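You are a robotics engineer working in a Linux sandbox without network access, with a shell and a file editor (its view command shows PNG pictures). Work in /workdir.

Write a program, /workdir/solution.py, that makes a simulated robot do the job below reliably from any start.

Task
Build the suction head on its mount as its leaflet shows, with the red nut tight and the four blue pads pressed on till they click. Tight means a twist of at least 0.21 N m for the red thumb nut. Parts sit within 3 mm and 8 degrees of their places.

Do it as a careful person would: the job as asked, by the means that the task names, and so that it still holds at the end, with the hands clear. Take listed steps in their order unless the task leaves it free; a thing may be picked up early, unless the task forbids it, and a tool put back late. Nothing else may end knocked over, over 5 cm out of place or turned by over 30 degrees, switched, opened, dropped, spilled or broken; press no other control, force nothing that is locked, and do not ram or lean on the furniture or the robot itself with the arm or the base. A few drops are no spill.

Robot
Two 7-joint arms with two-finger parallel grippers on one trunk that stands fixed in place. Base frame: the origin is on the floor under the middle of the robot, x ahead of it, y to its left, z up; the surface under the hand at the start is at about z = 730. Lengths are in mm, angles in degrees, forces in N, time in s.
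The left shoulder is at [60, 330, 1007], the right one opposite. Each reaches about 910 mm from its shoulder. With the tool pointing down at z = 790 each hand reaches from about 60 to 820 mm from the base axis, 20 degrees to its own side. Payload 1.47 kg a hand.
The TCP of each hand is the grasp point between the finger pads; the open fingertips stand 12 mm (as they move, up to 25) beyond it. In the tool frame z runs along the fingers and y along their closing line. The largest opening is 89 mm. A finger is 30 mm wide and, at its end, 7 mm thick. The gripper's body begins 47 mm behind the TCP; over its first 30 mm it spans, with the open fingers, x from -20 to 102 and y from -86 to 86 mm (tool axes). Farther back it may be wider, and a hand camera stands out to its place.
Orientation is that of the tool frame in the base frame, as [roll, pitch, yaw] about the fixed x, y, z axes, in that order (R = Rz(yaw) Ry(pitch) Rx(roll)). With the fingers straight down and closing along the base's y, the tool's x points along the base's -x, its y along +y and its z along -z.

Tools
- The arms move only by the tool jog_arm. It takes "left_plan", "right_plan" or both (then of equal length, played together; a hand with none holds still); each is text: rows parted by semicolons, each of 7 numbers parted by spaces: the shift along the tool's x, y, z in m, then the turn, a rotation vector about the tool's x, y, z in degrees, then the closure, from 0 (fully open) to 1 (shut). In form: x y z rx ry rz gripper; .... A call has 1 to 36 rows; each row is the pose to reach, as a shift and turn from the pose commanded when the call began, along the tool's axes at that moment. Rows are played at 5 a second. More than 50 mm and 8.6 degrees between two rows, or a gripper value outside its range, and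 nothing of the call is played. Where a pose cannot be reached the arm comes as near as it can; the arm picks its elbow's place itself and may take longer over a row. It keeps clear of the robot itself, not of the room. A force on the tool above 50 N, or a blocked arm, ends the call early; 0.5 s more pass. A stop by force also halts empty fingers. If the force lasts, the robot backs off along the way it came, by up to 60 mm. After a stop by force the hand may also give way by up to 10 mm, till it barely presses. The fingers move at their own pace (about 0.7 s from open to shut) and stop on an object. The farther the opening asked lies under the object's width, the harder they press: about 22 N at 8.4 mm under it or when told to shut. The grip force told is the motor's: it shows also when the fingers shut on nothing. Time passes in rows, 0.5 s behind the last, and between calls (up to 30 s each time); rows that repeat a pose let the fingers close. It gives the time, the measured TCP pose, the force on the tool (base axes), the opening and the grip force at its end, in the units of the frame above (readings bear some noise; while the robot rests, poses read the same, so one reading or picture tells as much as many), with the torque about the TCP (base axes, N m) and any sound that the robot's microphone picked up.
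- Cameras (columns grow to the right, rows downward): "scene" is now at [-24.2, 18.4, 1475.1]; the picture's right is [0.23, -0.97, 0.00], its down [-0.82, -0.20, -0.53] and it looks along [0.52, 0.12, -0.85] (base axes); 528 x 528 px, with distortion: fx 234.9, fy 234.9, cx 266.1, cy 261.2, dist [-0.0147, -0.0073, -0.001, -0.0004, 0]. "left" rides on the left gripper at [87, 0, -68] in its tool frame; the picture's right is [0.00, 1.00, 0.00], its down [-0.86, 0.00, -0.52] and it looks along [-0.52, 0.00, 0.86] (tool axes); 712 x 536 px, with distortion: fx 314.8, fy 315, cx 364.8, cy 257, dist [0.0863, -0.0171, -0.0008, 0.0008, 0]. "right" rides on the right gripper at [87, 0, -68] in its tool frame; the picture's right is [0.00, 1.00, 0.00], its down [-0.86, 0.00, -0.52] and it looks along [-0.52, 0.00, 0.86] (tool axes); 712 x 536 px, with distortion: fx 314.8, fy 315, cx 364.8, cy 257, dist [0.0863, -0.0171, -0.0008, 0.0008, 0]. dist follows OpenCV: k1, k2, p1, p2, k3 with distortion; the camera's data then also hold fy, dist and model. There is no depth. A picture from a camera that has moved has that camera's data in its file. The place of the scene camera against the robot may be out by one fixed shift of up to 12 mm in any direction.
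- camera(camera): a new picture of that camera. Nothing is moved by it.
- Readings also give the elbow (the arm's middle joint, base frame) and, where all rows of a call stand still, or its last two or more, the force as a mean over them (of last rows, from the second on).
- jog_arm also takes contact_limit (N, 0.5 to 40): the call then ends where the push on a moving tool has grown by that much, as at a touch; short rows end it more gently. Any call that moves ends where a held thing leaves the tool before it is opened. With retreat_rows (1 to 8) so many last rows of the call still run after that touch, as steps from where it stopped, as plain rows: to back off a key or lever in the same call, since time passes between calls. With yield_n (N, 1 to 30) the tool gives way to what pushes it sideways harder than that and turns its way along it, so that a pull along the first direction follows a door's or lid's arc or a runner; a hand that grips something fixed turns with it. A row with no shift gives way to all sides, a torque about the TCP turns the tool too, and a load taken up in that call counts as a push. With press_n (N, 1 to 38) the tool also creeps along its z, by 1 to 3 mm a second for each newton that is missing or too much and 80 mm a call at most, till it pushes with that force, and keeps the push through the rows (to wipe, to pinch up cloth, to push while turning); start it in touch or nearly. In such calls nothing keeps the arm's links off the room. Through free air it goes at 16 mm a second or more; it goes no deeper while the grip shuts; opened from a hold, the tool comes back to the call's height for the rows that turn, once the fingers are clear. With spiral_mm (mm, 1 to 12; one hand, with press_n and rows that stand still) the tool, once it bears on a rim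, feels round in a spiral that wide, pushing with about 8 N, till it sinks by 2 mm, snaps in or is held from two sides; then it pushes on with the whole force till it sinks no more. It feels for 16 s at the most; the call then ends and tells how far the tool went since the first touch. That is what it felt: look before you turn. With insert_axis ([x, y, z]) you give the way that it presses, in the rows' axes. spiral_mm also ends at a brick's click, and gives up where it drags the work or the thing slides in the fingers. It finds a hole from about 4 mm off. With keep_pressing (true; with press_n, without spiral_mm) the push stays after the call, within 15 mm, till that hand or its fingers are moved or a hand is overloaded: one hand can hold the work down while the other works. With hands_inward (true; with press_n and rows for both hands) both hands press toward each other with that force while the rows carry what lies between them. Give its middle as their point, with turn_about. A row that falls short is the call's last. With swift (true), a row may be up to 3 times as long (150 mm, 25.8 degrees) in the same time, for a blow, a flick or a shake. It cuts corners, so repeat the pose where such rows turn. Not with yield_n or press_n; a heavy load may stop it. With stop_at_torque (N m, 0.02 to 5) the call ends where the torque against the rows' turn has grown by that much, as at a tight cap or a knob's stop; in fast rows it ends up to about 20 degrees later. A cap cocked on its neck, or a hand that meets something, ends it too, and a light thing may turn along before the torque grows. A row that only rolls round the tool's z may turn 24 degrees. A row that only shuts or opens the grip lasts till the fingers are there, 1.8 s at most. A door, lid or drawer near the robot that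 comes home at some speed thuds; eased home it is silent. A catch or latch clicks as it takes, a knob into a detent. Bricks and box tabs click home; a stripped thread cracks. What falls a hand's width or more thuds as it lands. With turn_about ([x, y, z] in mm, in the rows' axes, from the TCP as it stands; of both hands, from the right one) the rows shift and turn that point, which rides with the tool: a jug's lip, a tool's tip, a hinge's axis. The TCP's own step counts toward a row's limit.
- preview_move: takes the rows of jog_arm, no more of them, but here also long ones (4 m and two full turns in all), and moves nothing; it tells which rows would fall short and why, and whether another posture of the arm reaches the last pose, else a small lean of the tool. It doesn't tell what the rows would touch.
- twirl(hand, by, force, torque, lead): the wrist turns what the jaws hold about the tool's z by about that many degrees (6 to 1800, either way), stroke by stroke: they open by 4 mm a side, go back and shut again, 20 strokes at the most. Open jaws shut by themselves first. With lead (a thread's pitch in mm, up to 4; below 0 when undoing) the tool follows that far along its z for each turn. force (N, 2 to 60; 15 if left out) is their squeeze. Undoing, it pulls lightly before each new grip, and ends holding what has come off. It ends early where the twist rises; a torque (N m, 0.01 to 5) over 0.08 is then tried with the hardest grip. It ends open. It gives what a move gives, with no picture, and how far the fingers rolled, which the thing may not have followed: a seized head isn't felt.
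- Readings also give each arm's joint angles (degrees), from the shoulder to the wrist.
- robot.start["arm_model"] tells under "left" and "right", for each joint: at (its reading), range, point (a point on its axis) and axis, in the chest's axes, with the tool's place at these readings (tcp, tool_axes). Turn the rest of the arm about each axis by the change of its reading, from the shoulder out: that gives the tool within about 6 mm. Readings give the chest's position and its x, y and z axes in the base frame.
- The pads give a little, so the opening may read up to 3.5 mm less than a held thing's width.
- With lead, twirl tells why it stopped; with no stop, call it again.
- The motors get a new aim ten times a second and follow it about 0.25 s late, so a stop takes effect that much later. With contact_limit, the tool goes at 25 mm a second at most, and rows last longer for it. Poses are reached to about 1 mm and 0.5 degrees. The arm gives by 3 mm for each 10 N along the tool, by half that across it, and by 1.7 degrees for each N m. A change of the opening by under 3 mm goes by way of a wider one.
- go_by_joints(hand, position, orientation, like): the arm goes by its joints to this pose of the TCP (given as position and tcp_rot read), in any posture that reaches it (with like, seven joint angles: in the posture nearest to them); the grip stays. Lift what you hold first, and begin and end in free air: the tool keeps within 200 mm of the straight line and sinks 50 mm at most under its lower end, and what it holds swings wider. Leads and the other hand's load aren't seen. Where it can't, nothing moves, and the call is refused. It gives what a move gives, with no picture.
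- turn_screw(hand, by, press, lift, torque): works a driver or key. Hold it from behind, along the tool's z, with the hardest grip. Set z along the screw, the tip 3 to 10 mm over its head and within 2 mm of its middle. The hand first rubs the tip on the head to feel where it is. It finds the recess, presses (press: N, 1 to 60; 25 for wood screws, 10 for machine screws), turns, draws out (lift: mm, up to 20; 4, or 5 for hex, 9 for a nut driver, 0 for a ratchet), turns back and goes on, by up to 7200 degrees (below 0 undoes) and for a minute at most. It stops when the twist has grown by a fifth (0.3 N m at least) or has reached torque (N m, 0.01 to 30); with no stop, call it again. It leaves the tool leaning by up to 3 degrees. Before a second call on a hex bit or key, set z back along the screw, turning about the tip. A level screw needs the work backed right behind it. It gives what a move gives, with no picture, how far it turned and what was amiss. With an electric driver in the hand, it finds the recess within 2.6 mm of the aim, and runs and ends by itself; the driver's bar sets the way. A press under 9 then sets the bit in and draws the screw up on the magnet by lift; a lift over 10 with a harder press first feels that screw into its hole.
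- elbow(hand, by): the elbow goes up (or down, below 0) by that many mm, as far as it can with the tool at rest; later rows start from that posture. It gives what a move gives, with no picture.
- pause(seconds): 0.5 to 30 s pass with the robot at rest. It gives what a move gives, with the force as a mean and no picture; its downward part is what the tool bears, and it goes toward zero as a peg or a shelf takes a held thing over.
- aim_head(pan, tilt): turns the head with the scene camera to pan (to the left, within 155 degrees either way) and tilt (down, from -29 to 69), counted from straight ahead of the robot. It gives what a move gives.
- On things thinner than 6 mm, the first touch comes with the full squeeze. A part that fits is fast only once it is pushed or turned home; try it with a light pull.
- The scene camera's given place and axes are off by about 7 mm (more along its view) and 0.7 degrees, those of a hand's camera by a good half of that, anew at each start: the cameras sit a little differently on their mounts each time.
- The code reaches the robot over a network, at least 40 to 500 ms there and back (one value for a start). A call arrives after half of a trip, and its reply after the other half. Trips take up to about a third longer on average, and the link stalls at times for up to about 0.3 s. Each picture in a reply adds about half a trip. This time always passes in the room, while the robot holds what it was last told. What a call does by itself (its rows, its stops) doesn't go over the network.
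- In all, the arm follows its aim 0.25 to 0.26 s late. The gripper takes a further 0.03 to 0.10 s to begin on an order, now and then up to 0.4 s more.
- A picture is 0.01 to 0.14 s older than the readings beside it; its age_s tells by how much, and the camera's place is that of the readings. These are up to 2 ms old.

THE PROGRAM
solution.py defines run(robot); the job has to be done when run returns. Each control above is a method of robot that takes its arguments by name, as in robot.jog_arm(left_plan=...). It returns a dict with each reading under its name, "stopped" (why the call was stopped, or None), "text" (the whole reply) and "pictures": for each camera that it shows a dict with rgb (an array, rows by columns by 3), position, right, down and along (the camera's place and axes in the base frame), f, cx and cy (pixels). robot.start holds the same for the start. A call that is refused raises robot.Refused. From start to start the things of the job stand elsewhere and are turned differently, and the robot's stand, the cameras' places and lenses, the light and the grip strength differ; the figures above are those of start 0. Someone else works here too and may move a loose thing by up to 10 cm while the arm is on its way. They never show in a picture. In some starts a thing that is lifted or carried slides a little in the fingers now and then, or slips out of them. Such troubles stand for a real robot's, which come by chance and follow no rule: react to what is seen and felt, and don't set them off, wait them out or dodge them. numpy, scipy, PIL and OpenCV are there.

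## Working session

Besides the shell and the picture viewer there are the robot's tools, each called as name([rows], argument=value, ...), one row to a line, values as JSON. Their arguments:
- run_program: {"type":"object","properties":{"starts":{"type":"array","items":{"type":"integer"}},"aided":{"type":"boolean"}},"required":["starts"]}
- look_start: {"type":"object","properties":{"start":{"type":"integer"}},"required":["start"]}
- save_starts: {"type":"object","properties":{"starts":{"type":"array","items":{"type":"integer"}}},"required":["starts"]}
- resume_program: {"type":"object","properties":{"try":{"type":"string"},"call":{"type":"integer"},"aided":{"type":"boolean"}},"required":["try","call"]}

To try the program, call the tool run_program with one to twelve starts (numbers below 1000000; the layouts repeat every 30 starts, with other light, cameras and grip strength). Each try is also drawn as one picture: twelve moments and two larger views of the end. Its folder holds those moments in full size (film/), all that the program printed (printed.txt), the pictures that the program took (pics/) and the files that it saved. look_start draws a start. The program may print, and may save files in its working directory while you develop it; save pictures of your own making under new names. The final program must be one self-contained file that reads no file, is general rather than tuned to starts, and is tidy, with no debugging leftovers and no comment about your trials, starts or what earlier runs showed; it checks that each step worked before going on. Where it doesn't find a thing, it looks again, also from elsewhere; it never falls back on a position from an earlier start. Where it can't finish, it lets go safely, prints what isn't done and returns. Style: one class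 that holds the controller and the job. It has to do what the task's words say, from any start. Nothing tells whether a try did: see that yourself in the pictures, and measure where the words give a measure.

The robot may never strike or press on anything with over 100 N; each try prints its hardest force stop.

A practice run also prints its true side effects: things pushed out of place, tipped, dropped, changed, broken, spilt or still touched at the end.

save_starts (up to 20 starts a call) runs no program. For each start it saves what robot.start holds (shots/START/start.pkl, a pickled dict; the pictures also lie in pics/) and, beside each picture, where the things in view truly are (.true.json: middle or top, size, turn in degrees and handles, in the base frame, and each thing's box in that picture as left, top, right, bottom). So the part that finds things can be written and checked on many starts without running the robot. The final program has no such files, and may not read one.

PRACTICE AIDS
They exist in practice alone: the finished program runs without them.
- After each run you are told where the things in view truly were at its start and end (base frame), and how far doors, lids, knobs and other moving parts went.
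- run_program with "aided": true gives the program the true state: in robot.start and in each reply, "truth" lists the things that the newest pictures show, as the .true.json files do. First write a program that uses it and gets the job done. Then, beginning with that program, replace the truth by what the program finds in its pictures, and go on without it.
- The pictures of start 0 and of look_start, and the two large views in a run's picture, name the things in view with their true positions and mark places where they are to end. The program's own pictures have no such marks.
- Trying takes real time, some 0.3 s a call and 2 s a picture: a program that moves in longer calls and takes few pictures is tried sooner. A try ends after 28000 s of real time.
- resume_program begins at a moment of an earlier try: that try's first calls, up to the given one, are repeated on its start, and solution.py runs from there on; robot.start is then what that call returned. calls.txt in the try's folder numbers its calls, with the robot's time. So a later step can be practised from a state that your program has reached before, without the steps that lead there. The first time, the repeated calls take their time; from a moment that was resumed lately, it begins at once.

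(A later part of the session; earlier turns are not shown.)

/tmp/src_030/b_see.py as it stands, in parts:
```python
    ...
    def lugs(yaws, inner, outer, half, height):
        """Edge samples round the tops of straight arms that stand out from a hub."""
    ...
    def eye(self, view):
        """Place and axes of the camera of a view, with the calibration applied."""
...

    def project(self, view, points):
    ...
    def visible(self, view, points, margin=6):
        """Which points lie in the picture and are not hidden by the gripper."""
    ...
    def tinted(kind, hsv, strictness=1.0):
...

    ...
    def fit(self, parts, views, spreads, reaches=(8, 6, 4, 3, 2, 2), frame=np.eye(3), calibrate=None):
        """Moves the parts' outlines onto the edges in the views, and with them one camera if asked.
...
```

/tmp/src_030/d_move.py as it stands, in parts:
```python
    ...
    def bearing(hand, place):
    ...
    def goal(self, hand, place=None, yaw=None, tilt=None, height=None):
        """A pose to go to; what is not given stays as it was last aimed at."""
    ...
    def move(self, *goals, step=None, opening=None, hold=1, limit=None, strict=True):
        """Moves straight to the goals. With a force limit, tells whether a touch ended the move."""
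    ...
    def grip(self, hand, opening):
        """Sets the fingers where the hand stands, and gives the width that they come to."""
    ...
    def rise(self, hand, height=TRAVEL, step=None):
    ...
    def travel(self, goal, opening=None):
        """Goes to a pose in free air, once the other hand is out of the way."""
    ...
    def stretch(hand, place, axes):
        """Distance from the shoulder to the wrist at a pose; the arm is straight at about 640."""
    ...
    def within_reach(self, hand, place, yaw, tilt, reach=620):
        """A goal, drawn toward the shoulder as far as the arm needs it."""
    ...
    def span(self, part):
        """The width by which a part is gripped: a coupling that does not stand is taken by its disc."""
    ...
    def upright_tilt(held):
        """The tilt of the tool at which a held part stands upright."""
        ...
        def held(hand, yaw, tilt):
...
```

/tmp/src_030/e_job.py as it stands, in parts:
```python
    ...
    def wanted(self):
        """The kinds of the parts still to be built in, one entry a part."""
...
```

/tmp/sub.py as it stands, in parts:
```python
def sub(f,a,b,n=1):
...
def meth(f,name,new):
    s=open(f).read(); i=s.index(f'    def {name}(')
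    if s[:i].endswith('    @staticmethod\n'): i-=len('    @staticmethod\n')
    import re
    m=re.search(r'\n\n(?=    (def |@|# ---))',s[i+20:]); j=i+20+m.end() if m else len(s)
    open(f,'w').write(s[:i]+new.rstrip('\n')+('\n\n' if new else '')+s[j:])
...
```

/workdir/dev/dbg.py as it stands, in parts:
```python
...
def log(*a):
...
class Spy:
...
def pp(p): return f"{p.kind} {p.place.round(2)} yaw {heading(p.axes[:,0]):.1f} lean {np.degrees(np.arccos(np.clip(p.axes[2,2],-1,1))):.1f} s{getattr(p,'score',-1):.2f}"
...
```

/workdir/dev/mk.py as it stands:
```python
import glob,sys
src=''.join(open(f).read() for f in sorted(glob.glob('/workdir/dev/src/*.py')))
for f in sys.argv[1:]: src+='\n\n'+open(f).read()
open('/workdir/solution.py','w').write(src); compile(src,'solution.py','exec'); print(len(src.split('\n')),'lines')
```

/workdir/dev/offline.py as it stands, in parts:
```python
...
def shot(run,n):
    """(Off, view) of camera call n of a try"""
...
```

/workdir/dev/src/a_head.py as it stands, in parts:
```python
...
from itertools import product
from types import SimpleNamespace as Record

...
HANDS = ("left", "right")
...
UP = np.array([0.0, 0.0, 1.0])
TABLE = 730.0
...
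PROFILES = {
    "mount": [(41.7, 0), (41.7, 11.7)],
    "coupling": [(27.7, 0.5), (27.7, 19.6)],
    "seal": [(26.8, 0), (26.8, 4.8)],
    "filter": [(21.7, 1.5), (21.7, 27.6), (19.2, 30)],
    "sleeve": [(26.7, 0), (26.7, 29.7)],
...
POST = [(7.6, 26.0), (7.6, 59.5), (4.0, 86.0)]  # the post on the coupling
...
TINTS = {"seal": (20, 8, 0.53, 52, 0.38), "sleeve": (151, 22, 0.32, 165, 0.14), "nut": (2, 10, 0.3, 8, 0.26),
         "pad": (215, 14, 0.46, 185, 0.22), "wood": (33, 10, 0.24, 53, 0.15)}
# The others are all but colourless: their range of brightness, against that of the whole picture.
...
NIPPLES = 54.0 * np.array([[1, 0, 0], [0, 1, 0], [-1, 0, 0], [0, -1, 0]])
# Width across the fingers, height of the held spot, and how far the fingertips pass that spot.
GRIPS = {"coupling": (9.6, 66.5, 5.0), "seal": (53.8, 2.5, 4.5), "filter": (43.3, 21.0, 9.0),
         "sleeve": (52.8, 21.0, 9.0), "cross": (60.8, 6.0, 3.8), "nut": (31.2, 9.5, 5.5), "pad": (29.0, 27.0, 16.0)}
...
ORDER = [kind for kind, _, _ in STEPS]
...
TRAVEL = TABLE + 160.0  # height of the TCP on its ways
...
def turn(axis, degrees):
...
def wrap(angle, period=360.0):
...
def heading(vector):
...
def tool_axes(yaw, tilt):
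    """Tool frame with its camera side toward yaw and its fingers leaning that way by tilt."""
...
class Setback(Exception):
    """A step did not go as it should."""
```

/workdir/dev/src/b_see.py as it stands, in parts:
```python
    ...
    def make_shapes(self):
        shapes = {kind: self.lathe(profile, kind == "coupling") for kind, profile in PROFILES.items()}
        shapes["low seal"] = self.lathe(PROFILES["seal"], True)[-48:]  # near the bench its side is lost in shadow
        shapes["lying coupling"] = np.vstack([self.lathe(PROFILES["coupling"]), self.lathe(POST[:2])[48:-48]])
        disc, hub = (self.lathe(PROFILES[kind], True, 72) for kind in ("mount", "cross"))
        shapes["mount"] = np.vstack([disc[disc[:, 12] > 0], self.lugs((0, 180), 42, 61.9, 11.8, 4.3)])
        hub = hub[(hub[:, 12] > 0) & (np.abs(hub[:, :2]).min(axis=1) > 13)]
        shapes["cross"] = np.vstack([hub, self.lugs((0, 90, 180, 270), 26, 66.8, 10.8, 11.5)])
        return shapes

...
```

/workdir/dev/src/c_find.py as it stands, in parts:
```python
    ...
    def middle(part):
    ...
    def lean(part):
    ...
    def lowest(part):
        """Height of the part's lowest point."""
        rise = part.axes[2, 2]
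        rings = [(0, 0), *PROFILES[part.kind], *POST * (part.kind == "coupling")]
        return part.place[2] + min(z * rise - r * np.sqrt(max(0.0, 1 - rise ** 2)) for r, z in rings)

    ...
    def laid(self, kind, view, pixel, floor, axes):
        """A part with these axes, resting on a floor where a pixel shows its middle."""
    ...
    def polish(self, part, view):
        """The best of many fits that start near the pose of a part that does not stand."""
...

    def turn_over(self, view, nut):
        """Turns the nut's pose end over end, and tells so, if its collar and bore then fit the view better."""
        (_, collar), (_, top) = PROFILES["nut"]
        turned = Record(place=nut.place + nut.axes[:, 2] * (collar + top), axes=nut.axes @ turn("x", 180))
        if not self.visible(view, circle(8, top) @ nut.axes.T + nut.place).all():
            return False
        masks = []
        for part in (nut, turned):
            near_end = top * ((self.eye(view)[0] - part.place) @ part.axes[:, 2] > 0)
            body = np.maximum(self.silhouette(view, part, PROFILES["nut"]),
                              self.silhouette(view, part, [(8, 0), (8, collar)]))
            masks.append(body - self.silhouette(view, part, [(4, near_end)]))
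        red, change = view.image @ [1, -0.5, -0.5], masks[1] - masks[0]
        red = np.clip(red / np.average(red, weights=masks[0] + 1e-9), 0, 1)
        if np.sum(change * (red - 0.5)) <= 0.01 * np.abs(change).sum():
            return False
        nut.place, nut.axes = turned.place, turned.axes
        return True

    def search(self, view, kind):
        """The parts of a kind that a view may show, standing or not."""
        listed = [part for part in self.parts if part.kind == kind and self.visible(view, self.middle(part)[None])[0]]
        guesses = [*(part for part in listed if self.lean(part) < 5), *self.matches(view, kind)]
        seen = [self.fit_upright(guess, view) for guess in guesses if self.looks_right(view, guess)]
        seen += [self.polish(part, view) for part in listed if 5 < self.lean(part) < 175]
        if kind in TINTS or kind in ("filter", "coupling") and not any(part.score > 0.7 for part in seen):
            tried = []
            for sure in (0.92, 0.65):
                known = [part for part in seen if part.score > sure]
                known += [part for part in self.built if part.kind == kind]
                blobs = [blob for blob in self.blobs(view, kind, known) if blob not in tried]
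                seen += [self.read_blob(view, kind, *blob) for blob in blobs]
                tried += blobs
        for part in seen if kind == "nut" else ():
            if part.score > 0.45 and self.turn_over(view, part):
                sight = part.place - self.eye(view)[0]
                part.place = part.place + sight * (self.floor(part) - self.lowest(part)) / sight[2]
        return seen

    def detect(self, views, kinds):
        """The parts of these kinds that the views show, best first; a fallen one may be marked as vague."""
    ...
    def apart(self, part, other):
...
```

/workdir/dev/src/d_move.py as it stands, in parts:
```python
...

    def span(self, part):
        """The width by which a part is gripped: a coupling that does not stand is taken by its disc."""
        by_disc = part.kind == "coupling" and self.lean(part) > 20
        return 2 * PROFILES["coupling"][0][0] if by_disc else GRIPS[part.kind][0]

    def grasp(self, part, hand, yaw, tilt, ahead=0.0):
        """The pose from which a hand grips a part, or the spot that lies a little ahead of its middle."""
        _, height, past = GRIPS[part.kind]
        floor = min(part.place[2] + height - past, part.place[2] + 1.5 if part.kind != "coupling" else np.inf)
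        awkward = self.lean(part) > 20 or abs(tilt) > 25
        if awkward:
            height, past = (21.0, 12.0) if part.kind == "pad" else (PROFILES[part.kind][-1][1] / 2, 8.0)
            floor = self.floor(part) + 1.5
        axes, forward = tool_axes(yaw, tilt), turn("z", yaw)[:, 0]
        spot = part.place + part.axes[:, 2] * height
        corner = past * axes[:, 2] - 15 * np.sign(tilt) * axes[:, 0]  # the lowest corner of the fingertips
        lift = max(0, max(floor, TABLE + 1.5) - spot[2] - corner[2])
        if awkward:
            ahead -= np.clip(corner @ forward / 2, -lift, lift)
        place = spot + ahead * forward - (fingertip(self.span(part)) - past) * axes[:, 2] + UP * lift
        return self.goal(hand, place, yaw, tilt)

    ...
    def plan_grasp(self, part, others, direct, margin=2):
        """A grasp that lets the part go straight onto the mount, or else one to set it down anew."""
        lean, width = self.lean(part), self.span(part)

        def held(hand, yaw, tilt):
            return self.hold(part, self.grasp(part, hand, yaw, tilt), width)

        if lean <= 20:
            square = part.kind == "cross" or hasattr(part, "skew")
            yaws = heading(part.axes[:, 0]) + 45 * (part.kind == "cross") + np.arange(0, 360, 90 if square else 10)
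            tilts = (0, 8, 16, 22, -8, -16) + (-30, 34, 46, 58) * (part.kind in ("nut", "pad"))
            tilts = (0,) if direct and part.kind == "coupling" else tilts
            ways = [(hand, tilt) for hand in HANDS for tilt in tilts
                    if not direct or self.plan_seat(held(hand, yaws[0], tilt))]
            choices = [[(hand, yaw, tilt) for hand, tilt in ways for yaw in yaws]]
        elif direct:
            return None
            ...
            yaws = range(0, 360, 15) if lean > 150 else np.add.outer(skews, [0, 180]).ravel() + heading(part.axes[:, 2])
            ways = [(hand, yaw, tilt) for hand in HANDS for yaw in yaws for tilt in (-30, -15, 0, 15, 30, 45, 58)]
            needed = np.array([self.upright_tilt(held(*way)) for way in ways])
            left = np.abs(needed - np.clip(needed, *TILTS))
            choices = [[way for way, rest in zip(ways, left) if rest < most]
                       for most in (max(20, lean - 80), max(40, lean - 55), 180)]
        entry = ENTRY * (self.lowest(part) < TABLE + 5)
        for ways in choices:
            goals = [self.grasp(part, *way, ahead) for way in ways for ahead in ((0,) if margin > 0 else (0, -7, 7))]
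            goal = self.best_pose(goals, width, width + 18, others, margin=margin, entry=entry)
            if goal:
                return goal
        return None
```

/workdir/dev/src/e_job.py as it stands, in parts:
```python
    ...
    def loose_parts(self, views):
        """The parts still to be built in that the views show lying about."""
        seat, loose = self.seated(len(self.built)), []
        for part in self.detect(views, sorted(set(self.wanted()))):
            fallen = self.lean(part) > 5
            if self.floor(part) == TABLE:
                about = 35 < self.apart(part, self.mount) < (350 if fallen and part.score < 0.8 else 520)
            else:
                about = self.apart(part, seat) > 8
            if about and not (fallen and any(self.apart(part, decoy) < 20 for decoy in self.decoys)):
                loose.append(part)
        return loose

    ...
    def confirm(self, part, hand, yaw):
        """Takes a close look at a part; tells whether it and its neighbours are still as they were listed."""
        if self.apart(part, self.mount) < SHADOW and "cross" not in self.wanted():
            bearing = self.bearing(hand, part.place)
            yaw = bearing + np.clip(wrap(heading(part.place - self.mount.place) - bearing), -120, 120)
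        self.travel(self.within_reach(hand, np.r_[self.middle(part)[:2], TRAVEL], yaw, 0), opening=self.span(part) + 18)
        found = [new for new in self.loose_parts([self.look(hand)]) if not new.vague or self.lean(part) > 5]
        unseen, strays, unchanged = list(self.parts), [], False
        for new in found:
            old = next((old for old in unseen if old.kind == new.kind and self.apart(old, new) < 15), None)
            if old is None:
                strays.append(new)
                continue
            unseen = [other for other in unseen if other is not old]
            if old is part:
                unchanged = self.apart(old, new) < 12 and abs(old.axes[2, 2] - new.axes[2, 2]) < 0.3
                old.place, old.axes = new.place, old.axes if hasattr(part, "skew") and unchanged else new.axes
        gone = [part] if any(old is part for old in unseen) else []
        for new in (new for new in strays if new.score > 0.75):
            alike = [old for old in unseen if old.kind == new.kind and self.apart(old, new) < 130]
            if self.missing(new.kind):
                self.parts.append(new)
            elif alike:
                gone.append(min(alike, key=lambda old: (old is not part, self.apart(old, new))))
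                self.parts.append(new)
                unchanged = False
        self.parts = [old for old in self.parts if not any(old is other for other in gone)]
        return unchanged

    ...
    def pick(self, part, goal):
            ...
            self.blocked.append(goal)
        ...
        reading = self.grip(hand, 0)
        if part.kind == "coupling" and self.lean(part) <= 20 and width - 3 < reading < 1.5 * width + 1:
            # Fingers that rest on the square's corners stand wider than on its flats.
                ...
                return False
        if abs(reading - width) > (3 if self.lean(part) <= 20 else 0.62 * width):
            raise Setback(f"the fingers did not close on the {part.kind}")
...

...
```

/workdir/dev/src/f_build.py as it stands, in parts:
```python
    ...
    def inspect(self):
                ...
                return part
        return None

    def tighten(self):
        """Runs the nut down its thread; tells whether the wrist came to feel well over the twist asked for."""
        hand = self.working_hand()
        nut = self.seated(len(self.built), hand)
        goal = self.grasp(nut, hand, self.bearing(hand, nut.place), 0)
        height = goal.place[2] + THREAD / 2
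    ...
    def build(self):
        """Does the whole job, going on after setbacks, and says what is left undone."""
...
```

View /tmp/a.png

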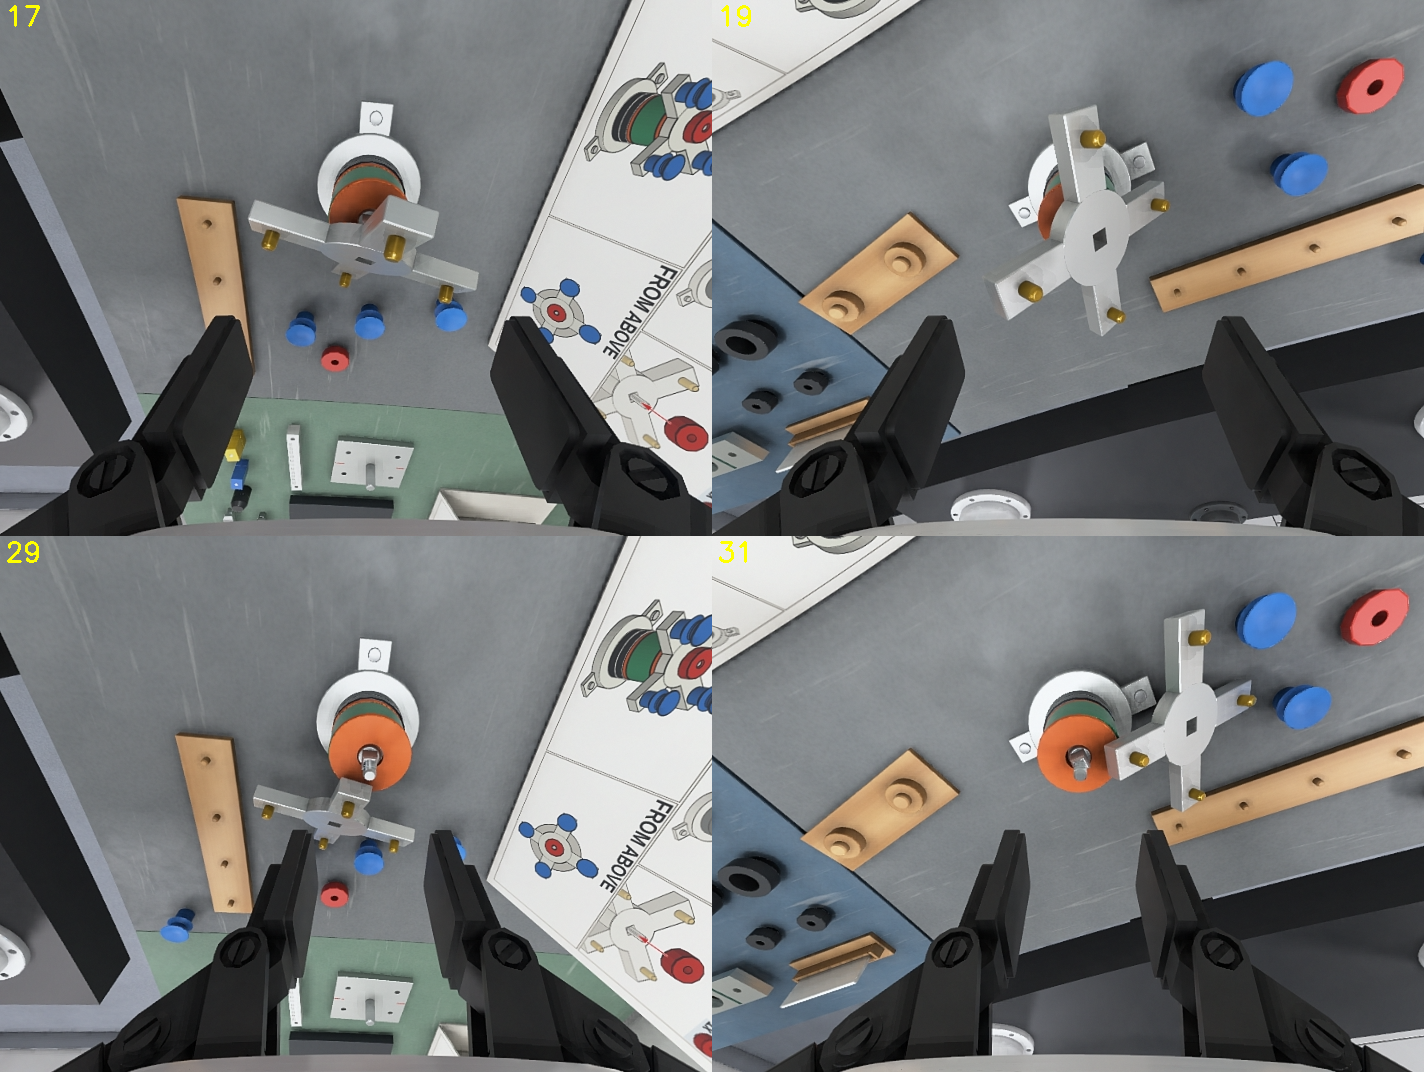

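```bash
cd /workdir; sed -n 40,80p dev/offline.py; sed -n 1,22p dev/src/c_find.py >/dev/null; cat > /tmp/brass.py <<'E'
exec(open('/workdir/dev/offline.py').read())
import os
for run in sorted(os.listdir('/workdir/runs')):
    if not run.startswith(('028','030')): continue
    ns=sorted(int(os.path.basename(f)[1:-4]) for f in glob.glob(f'/workdir/runs/{run}/v*.pkl'))
    out=[]
    for n in ns[16:40]:
        o,v=shot(run,n)
        c=[p for p in o.parts if p.kind=='cross']
        if not c: continue
        P=c[0].place+(NIPPLES+UP*17)@c[0].axes.T
        if not o.visible(v,P).all(): continue
        for q in o.project(v,P).round().astype(int): out.append(v.hsv[q[1]-2:q[1]+3,q[0]-2:q[0]+3].reshape(-1,3))
        if len(out)>12: break
    if out: out=np.vstack(out); print(run,len(out),'h',np.percentile(out[:,0],[5,50,95]).round(),'s',np.percentile(out[:,1],[5,25,50,95]).round(2),'v',np.percentile(out[:,2],[5,50,95]).round(2))
E
python3 /tmp/brass.py
```

```text
    for k in o.cameras: o.cameras[k].error=r['err'][k]
    v=o.make_view(h,dict(r['pictures'][h],rgb=cv2.imread(f)[...,::-1]),r['last']); v.truth=r.get('truth'); v.name=f; v.last=r['last']
    if 'mem' in r: vars(o).update(r['mem'])
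    return o,v
def raw(v): return np.ascontiguousarray(v.image[...,::-1].astype(np.uint8))
028_start302 100 h [38. 39. 49.] s [0.12 0.58 0.69 0.8 ] v [0.51 0.79 1.  ]
028_start312 200 h [ 42.  94. 206.] s [0.02 0.05 0.32 0.69] v [0.44 0.53 0.92]
028_start313 200 h [32. 41. 85.] s [0.13 0.34 0.57 0.71] v [0.48 0.65 0.91]
028_start314 100 h [39. 41. 50.] s [0.14 0.35 0.52 0.73] v [0.49 0.68 0.95]
028_start315 100 h [39. 41. 42.] s [0.57 0.64 0.68 0.73] v [0.54 0.8  0.94]
028_start316 300 h [41. 43. 52.] s [0.28 0.57 0.67 0.75] v [0.53 0.74 0.98]
028_start317 400 h [39. 42. 47.] s [0.52 0.61 0.66 0.73] v [0.49 0.64 0.93]
028_start318 100 h [42. 43. 49.] s [0.05 0.4  0.6  0.74] v [0.44 0.62 1.  ]
028_start319 300 h [42. 43. 45.] s [0.36 0.49 0.57 0.74] v [0.44 0.58 0.79]
028_start320 100 h [39. 41. 43.] s [0.61 0.67 0.71 0.78] v [0.52 0.74 0.89]
028_start321 100 h [42. 43. 58.] s [0.06 0.48 0.66 0.74] v [0.54 0.7  1.  ]
028_start322 100 h [40. 43. 47.] s [0.5  0.58 0.62 0.71] v [0.48 0.76 0.92]
030_start312 300 h [ 43. 166. 209.] s [0.04 0.06 0.11 0.68] v [0.22 0.47 0.85]
030_start321 100 h [42. 43. 59.] s [0.08 0.52 0.68 0.76] v [0.5  0.72 1.  ]
030_start323 300 h [40. 42. 46.] s [0.32 0.6  0.66 0.7 ] v [0.53 0.67 0.94]
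030_start324 100 h [42. 43. 48.] s [0.56 0.61 0.66 0.72] v [0.58 0.76 0.9 ]
030_start325 100 h [41. 42. 45.] s [0.57 0.65 0.69 0.75] v [0.42 0.63 0.74]
030_start326 200 h [37. 40. 46.] s [0.39 0.48 0.57 0.67] v [0.42 0.63 0.81]
030_start327 100 h [42. 43. 46.] s [0.55 0.59 0.64 0.7 ] v [0.47 0.71 0.81]
030_start328 200 h [40. 41. 46.] s [0.48 0.6  0.68 0.79] v [0.45 0.62 0.93]
030_start329 100 h [42. 44. 56.] s [0.13 0.55 0.64 0.72] v [0.43 0.62 1.  ]
```

```bash
cd /workdir; rm -rf dev/src; cp -r /tmp/src_030 dev/src; python3 - <<'E'
exec(open('/tmp/sub.py').read())
sub(H,'"wood": (33, 10, 0.24, 53, 0.15)}','"wood": (33, 10, 0.24, 53, 0.15), "brass": (43, 7, 0.48, 58, 0.4)}')
sub(H,'from types import','from itertools import permutations\nfrom types import')
sub(H,'# Width across the fingers','ARM = Record(width=21.6, length=66.8, spot=48.0)  # an arm of the cross, and how far out it can be gripped\n# Width across the fingers')
sub(B,'self.lugs((0, 90, 180, 270), 26, 66.8, 10.8, 11.5)','self.lugs((0, 90, 180, 270), 26, ARM.length, ARM.width / 2, 11.5)')
sub(C,'''        rings = [(0, 0), *PROFILES[part.kind], *POST * (part.kind == "coupling")]''',
'''        rings = [(0, 0), *PROFILES[part.kind], *{"coupling": POST, "cross": [(ARM.length, 0)]}.get(part.kind, ())]''')
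sub(C,'''    def turn_over(''','''    def leaning_crosses(self, view):
        """Crosses that lean on something, found by three of their brass nipples; their x runs up the highest arm."""
        _, _, boxes, spots = cv2.connectedComponentsWithStats(np.uint8(self.tinted("brass", view.hsv)))
        spots = [spot for spot, (*_, width, height, area) in zip(spots, boxes) if area > 20 and max(width, height) < 50]
        spots.sort(key=lambda spot: self.apart(self.laid("cross", view, spot, TABLE, np.eye(3)), self.mount))
        place, axes = self.eye(view)
        for three in permutations(spots[:6], 3):
            _, turns, shifts = cv2.solveP3P(NIPPLES[:3] + UP * 17, np.array(three), view.lens, view.dist,
                                            cv2.SOLVEPNP_P3P)
            for rotation, shift in zip(turns, shifts):
                part = Record(kind="cross", place=place + axes @ shift.ravel(), axes=axes @ cv2.Rodrigues(rotation)[0])
                if 3 < self.lean(part) < 65 and -25 < part.place[2] - TABLE < 125:
                    self.fit([part], [view], [(8, 8, 8, 6, 6, 6)])
                    part.axes = max((part.axes @ turn("z", 90 * i) for i in range(4)), key=lambda axes: axes[2, 0])
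                    yield part

    def turn_over(''')
sub(C,'''        seen += [self.polish(part, view) for part in listed if 5 < self.lean(part) < 175]
''','''        if kind != "cross":
            seen += [self.polish(part, view) for part in listed if 5 < self.lean(part) < 175]
        elif not any(part.score > 0.85 for part in seen):
            seen += [part for part in self.leaning_crosses(view) if self.lean(part) > 5]
''')
E
cat > /tmp/t1.py <<'E'
exec(open('/workdir/dev/offline.py').read())
import time
def tru(v):
    T=v.truth; T=T['things'] if isinstance(T,dict) else T
    return [(t['centre'],t['yaw'],t['tilt']) for t in T or [] if 'cross' in t['name']]
def go(run,ns):
    for n in ns:
        try: o,v=shot(run,n)
        except (FileNotFoundError,ValueError): continue
        t=time.time(); F=o.detect([v],['cross'])
        print(run,n,f'{time.time()-t:.1f}s',[((p.place+p.axes[:,2]*11).round(1).tolist(),round(heading(p.axes[:,0])),round(o.lean(p)),round(p.score,2),round(p.shown,2)) for p in F],tru(v))
go('031_start312',range(342,385)); go('032_start312',range(20,60))
E
python3 /tmp/t1.py
```

```text
031_start312 342 0.7s [] [([494.0, -33.0, 832.0], 78.0, 45)]
031_start312 343 0.6s [] [([494.0, -33.0, 832.0], 78.0, 45)]
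031_start312 345 0.7s [([493.6, -34.0, 831.6], 78, 45, np.float64(0.98), np.float64(1.0))] [([494.0, -33.0, 832.0], 78.0, 45)]
031_start312 346 0.7s [([494.0, -32.7, 831.4], 78, 44, np.float64(0.99), np.float64(1.0))] [([494.0, -33.0, 832.0], 78.0, 45)]
031_start312 348 0.7s [] [([494.0, -33.0, 832.0], 78.0, 45)]
031_start312 349 0.7s [] [([494.0, -33.0, 832.0], 78.0, 45)]
031_start312 352 0.2s [([493.8, -33.0, 831.8], 79, 45, np.float64(0.91), np.float64(1.0))] [([494.0, -33.0, 832.0], 78.0, 45)]
031_start312 354 0.3s [([493.9, -33.3, 832.0], 79, 45, np.float64(0.92), np.float64(1.0)), ([504.8, -56.0, 798.8], 124, 61, np.float64(0.66), np.float64(1.0))] [([494.0, -33.0, 832.0], 78.0, 45)]
031_start312 356 0.2s [([493.6, -32.7, 831.8], 78, 45, np.float64(0.86), np.float64(1.0))] [([494.0, -33.0, 832.0], 78.0, 45)]
031_start312 359 0.7s [] [([494.0, -33.0, 832.0], 78.0, 45)]
031_start312 360 0.6s [] [([494.0, -33.0, 832.0], 78.0, 45)]
031_start312 362 0.7s [([493.8, -34.1, 831.0], 78, 45, np.float64(0.97), np.float64(1.0))] [([494.0, -33.0, 832.0], 78.0, 45)]
031_start312 363 0.7s [([494.2, -32.7, 831.6], 78, 45, np.float64(1.0), np.float64(1.0))] [([494.0, -33.0, 832.0], 78.0, 45)]
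031_start312 365 0.6s [] [([494.0, -33.0, 832.0], 78.0, 45)]
031_start312 366 0.6s [] [([494.0, -33.0, 832.0], 78.0, 45)]
031_start312 368 0.6s [] [([494.0, -33.0, 832.0], 78.0, 45)]
031_start312 369 0.7s [([494.1, -32.0, 830.7], 78, 45, np.float64(1.0), np.float64(0.72))] [([494.0, -33.0, 832.0], 78.0, 45)]
031_start312 371 0.7s [([493.4, -32.4, 832.3], 78, 36, np.float64(0.84), np.float64(0.72))] [([494.0, -33.0, 832.0], 78.0, 45)]
031_start312 372 0.6s [] [([494.0, -33.0, 832.0], 78.0, 45)]
031_start312 374 0.6s [] [([494.0, -33.0, 832.0], 78.0, 45)]
031_start312 375 0.6s [] [([494.0, -33.0, 832.0], 78.0, 45)]
031_start312 377 0.7s [] [([494.0, -33.0, 832.0], 78.0, 45)]
031_start312 378 0.7s [] [([494.0, -33.0, 832.0], 78.0, 45)]
031_start312 380 0.7s [([494.0, -33.4, 831.6], 78, 45, np.float64(0.89), np.float64(1.0))] [([494.0, -33.0, 832.0], 78.0, 45)]
031_start312 381 0.7s [([494.3, -32.9, 831.7], 78, 45, np.float64(0.98), np.float64(1.0))] [([494.0, -33.0, 832.0], 78.0, 45)]
031_start312 383 0.7s [] [([494.0, -33.0, 832.0], 78.0, 45)]
031_start312 384 0.7s [] [([494.0, -33.0, 832.0], 78.0, 45)]
032_start312 27 0.3s [([474.6, -94.3, 779.4], 76, 35, np.float64(0.94), np.float64(0.88)), ([499.5, -46.4, 831.9], 54, 60, np.float64(0.67), np.float64(0.95))] [([474.0, -95.0, 778.0], 76.0, 36)]
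032_start312 29 0.3s [([474.2, -95.1, 778.6], 76, 35, np.float64(0.95), np.float64(0.96)), ([496.7, -40.9, 840.8], 72, 61, np.float64(0.65), np.float64(0.86))] [([474.0, -95.0, 778.0], 76.0, 36)]
032_start312 31 0.3s [([473.8, -95.3, 778.1], 76, 36, np.float64(0.98), np.float64(1.0))] [([474.0, -95.0, 778.0], 76.0, 36)]
032_start312 34 0.7s [([474.8, -97.3, 775.8], 76, 36, np.float64(0.94), np.float64(0.83))] [([474.0, -95.0, 778.0], 76.0, 36)]
032_start312 35 0.7s [([474.2, -95.0, 777.3], 76, 35, np.float64(0.99), np.float64(0.88))] [([474.0, -95.0, 778.0], 76.0, 36)]
032_start312 37 0.7s [([474.2, -95.2, 778.3], 76, 35, np.float64(0.94), np.float64(1.0))] [([474.0, -95.0, 778.0], 76.0, 36)]
032_start312 38 0.7s [] [([474.0, -95.0, 778.0], 76.0, 36)]
032_start312 40 0.7s [] [([474.0, -95.0, 778.0], 76.0, 36)]
032_start312 41 0.7s [([474.0, -95.2, 777.8], 76, 35, np.float64(1.0), np.float64(0.86)), ([455.7, -89.0, 742.3], 171, 57, np.float64(0.61), np.float64(0.93))] [([474.0, -95.0, 778.0], 76.0, 36)]
032_start312 43 0.7s [] [([474.0, -95.0, 778.0], 76.0, 36)]
032_start312 44 0.7s [] [([474.0, -95.0, 778.0], 76.0, 36)]
032_start312 46 0.6s [([474.0, -95.1, 779.2], 76, 36, np.float64(0.86), np.float64(0.71))] [([474.0, -95.0, 778.0], 76.0, 36)]
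032_start312 47 0.6s [] [([474.0, -95.0, 778.0], 76.0, 36)]
032_start312 49 0.7s [] [([474.0, -95.0, 778.0], 76.0, 36)]
032_start312 50 0.7s [] [([474.0, -95.0, 778.0], 76.0, 36)]
032_start312 52 0.7s [] [([474.0, -95.0, 778.0], 76.0, 36)]
032_start312 53 0.7s [] [([474.0, -95.0, 778.0], 76.0, 36)]
032_start312 55 0.7s [([474.4, -95.3, 778.1], 76, 35, np.float64(0.94), np.float64(1.0))] [([474.0, -95.0, 778.0], 76.0, 36)]
032_start312 56 0.7s [([474.2, -95.0, 778.0], 76, 35, np.float64(1.0), np.float64(1.0))] [([474.0, -95.0, 778.0], 76.0, 36)]
032_start312 58 0.7s [([474.2, -95.4, 778.0], 77, 35, np.float64(0.91), np.float64(0.93))] [([474.0, -95.0, 778.0], 76.0, 36)]
032_start312 59 0.8s [([473.9, -95.1, 778.0], 76, 35, np.float64(1.0), np.float64(1.0)), ([451.9, -91.0, 735.1], 165, 63, np.float64(0.68), np.float64(1.0))] [([474.0, -95.0, 778.0], 76.0, 36)]
```

```bash
cd /workdir; python3 - <<'E'
exec(open('/tmp/sub.py').read())
meth(C,'leaning_crosses','''    def propped_cross(self, view):
        """The cross where it rests on some other thing, found by three of its brass nipples, as a list of one or none.

        Its x axis runs out along the highest arm.
        """
        _, _, boxes, spots = cv2.connectedComponentsWithStats(np.uint8(self.tinted("brass", view.hsv)))
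        spots = [spot for spot, (*_, width, height, area) in zip(spots, boxes) if area > 20 and max(width, height) < 50]
        spots.sort(key=lambda spot: self.apart(self.laid("cross", view, spot, TABLE, np.eye(3)), self.mount))
        (place, axes), nipples, fits = self.eye(view), NIPPLES[:3] + UP * 17, []
        for three in permutations(spots[:6], 3):
            _, turns, shifts = cv2.solveP3P(nipples, np.array(three), view.lens, view.dist, cv2.SOLVEPNP_P3P)
            for rotation, shift in zip(turns, shifts):
                part = Record(kind="cross", place=place + axes @ shift.ravel(), axes=axes @ cv2.Rodrigues(rotation)[0])
                if self.lean(part) < 65 and -25 < part.place[2] - TABLE < 125:
                    self.fit([part], [view], [(8, 8, 8, 6, 6, 6)])
                    part.axes = max((part.axes @ turn("z", 90 * i) for i in range(4)), key=lambda axes: axes[2, 0])
                    fits.append(part)
        best = sorted(fits, key=lambda part: part.score)[-1:]
        return [part for part in best if part.score > 0.8 and part.place[2] > TABLE + 6]
''')
sub(C,'[part for part in self.leaning_crosses(view) if self.lean(part) > 5]','self.propped_cross(view)')
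sub(C,'''    @staticmethod
    def lowest(''','''    def toppled(self, part):
        """Whether a part leans too far to be gripped as one that stands."""
        return self.lean(part) > (8 if part.kind == "cross" else 20)

    @staticmethod
    def lowest(''')
meth(D,'span','''    def span(self, part):
        """The width by which a part is gripped: a toppled coupling is taken by its disc, a cross by one arm."""
        widths = {"coupling": 2 * PROFILES["coupling"][0][0], "cross": ARM.width} if self.toppled(part) else {}
        return widths.get(part.kind, GRIPS[part.kind][0])
''')
sub(D,'the spot that lies a little ahead of its middle','the spot on it that lies ahead of its middle')
sub(D,'awkward = self.lean(part) > 20 or','awkward = self.toppled(part) or')
sub(D,'''        corner = past *''','''        if part.kind == "cross":
            spot, ahead = spot + ahead * max([*part.axes.T[:2], *-part.axes.T[:2]], key=forward.dot), 0.0
        corner = past *''')
sub(D,'''        if lean <= 20:
            square''','''        aheads = (0,) if margin > 0 else (0, -7, 7)
        if not self.toppled(part):
            square''')
sub(D,'''            return None
        else:
            # Best are''','''            return None
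        elif part.kind == "cross":
            yaws, aheads = heading(part.axes[:, 0]) + np.arange(0, 360, 90 if lean < 20 else 180), (-ARM.spot, ARM.spot)
            ways = [(hand, yaw, tilt) for hand in HANDS for yaw in yaws for tilt in range(-30, 60, 8)]
            choices = [[way for way in ways if abs(self.upright_tilt(held(*way))) < 18]]
        else:
            # Best are''')
sub(D,'for ahead in ((0,) if margin > 0 else (0, -7, 7))]','for ahead in aheads]')
sub(J,'''                about = self.apart(part, seat) > 8
''','''                about = self.apart(part, seat) > 8 or part.kind == "cross" and part.place[2] > seat.place[2] + 6
''')
sub(J,'''        self.travel(self.within_reach(hand, np.r_[self.middle(part)[:2], TRAVEL], yaw, 0), opening=self.span(part) + 18)
''','''        above = np.maximum(self.middle(part) + 85 * UP, [-np.inf, -np.inf, TRAVEL])
        self.travel(self.within_reach(hand, above, yaw, 0), opening=self.span(part) + 18)
'''.replace('''        above = np.maximum(self.middle(part) + 85 * UP, [-np.inf, -np.inf, TRAVEL])
''','''        x, y, z = self.middle(part)
''').replace('hand, above, yaw','hand, (x, y, max(z + 85, TRAVEL)), yaw'))
sub(J,'part.kind == "coupling" and self.lean(part) <= 20 and','part.kind == "coupling" and not self.toppled(part) and')
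sub(J,'(3 if self.lean(part) <= 20 else 0.62 * width)','(0.62 * width if self.toppled(part) else 3)')
sub(F,'''        height = TRAVEL + 30 * (len(self.built) >= ORDER.index("pad"))
        self.travel(self.within_reach(hand, np.r_[self.mount.place[:2], height], yaw, tilt))''',
'''        tall = self.wanted()[0] == "pad" or self.wanted()[0] == "cross" and not (self.held or self.placed)
        self.travel(self.within_reach(hand, np.r_[self.mount.place[:2], TRAVEL + 30 * tall], yaw, tilt))''')
E
grep -n '<= 20\|> 20' dev/src/*.py | cut -c1-150; python3 /tmp/t1.py | awk '{print}' | cut -c1-130 | grep -c '\[(\[.*float'; python3 dev/mk.py dev/dbg.py /tmp/saved.py dev/t_resume.py; awk 'length>120' dev/src/*.py
```

```text
dev/src/c_find.py:164:        spots = [spot for spot, (*_, width, height, area) in zip(spots, boxes) if area > 20 and max(width, height) < 50]
dev/src/c_find.py:230:                            and all(np.linalg.norm(pixel - other) > 20 for other in built)):
21
1527 lines
```

resume_program(try="031_start312", call=337, aided=true)

```text
start 312: the program ran to its end; ended at 736 s after 19 calls; force stops 0; side effects: none; picture: runs/033_start312/film.png
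truly, at the start (base frame, mm): black coupling middle [554.0, 140.0, 773.0], turned 92.0 degrees; orange seal middle [383.0, 204.0, 748.0], turned -87.0 degrees; orange seal middle [387.0, 114.0, 748.0], turned -87.0 degrees; white filter middle [468.0, 168.0, 745.0], turned 58.0 degrees; green filter sleeve middle [364.0, 25.0, 745.0], turned -80.0 degrees; silver cross middle [574.0, -297.0, 741.0], turned 83.0 degrees; red thumb nut middle [543.0, 9.0, 737.0], turned 44.0 degrees; blue suction pad middle [302.0, -281.0, 743.0], turned 93.0 degrees; blue suction pad middle [510.0, -158.0, 743.0], turned -111.0 degrees; blue suction pad middle [587.0, -139.0, 743.0], turned -25.0 degrees; blue suction pad middle [441.0, -175.0, 743.0], turned -94.0 degrees; pad board middle [360.0, -157.0, 737.0], turned -90.0 degrees; seal board middle [385.0, 159.0, 741.0], turned -87.0 degrees; slide table middle [540.0, -447.0, 748.0], turned -93.0 degrees; white scale bar middle [430.0, -442.0, 737.0], turned -88.0 degrees; yellow limit sensor middle [350.0, -400.0, 743.0], turned -84.0 degrees
truly, at the end (base frame, mm): black coupling middle [495.0, -22.0, 785.0], turned -90.0 degrees; orange seal middle [496.0, -22.0, 799.0], turned -59.0 degrees; orange seal middle [494.0, -22.0, 764.0], turned -42.0 degrees; green filter sleeve middle [495.0, -23.0, 782.0], turned -99.0 degrees; silver cross middle [495.0, -22.0, 813.0], turned 90.0 degrees; red thumb nut middle [477.0, -225.0, 737.0], turned -10.0 degrees; blue suction pad middle [302.0, -281.0, 743.0], turned 93.0 degrees; blue suction pad middle [510.0, -158.0, 743.0], turned -111.0 degrees; blue suction pad middle [587.0, -139.0, 743.0], turned -25.0 degrees; blue suction pad middle [441.0, -175.0, 743.0], turned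 -94.0 degrees; pad board middle [360.0, -157.0, 737.0], turned -90.0 degrees; suction head leaflet middle [737.0, 21.0, 863.0], turned -89.0 degrees; seal board middle [491.0, 193.0, 741.0], turned -78.0 degrees; black thumb nut middle [410.0, 427.0, 737.0], turned 90.0 degrees; dock sign middle [335.0, 390.0, 757.0], turned -90.0 degrees; black holder ring middle [488.0, 427.0, 740.0], turned 90.0 degrees
## t706 step5 Setback: resumed
INSPECT -0.4 cross [494.61 -22.01 801.29] yaw 90.2 lean 0.0 s0.99 want [494.9  -21.92 801.7 ] [([495.0, -22.0, 813.0], 90.0, 0)]
INSPECT -0.1 cross [494.82 -22.07 801.59] yaw 90.2 lean 0.0 s0.99 want [494.9  -21.92 801.7 ] [([495.0, -22.0, 813.0], 90.0, 0)]
## CRASH  b.build()
  File "solution.py", line 1420, in build
  File "solution.py", line 1519, in build_step
    if len(s.built)>=s.upto: raise RuntimeError('enough')
RuntimeError: enough
```

```bash
cd /workdir; cat > dev/t_cross.py <<'E'
class Lean(Debug):
    k=0
    def put_on(s):
        if len(s.built)==5 and s.k<5:
            s.k+=1; rng=np.random.default_rng(int(s.mount.place[0]*1000)+s.k); h=s.held.hand; s.rise(h)
            mode=['stack','pad','post','pad','stack'][s.k-1]; d=turn('z',rng.uniform(0,360))[:,0]
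            if mode=='pad':
                pads=[p for p in s.parts if p.kind=='pad' and s.stretch(h,p.place+UP*160,tool_axes(0,0))<560]
                if pads:
                    p=max(pads,key=lambda p:min(s.apart(p,o) for o in s.parts+[s.mount] if o is not p)); to=p.place+d*48+UP*32
                else: mode='stack'
            if mode=='stack':
                d=turn('z',rng.uniform(70,290))[:,0]; to=s.mount.place+d*rng.uniform(64,78)+UP*76
            if mode=='post': to=s.mount.place+d*rng.uniform(0,1.5)+UP*99
            yaw=heading(d)+45+rng.uniform(-12,12); b=s.bearing(h,to); yaw=b+wrap(yaw-b,90)
            g=s.goal(h,to-tool_axes(yaw,0)@s.held.offset,yaw,0)
            s.travel(s.goal(h,g.place,yaw,0,height=TRAVEL+10)); s.move(g,step=6,limit=4)
            held,s.held=s.held,None; s.grip(h,89)
            raise Setback(f'TEST put cross on {mode}')
        super().put_on()
    def build_step(s):
        if len(s.built)>=6: raise RuntimeError('enough')
        super().build_step()
    def survey(s,*a):
        super().survey(*a)
        if len(s.built)==5: log('## cross',[pp(p) for p in s.parts if p.kind=='cross'],s.tru('cross',s.mount.place))
def run(robot):
    b=Lean(robot); Spy.LIMIT=1300
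    try: b.build()
    except Exception: log('## CRASH',traceback.format_exc()[-60:])
    print(''.join(l[:130]+('' if len(l)<=130 else '\n') for l in open('log.txt') if l.startswith('##') or 'Error' in l))
E
python3 dev/mk.py dev/dbg.py dev/t_cross.py
```

```text
1536 lines
```

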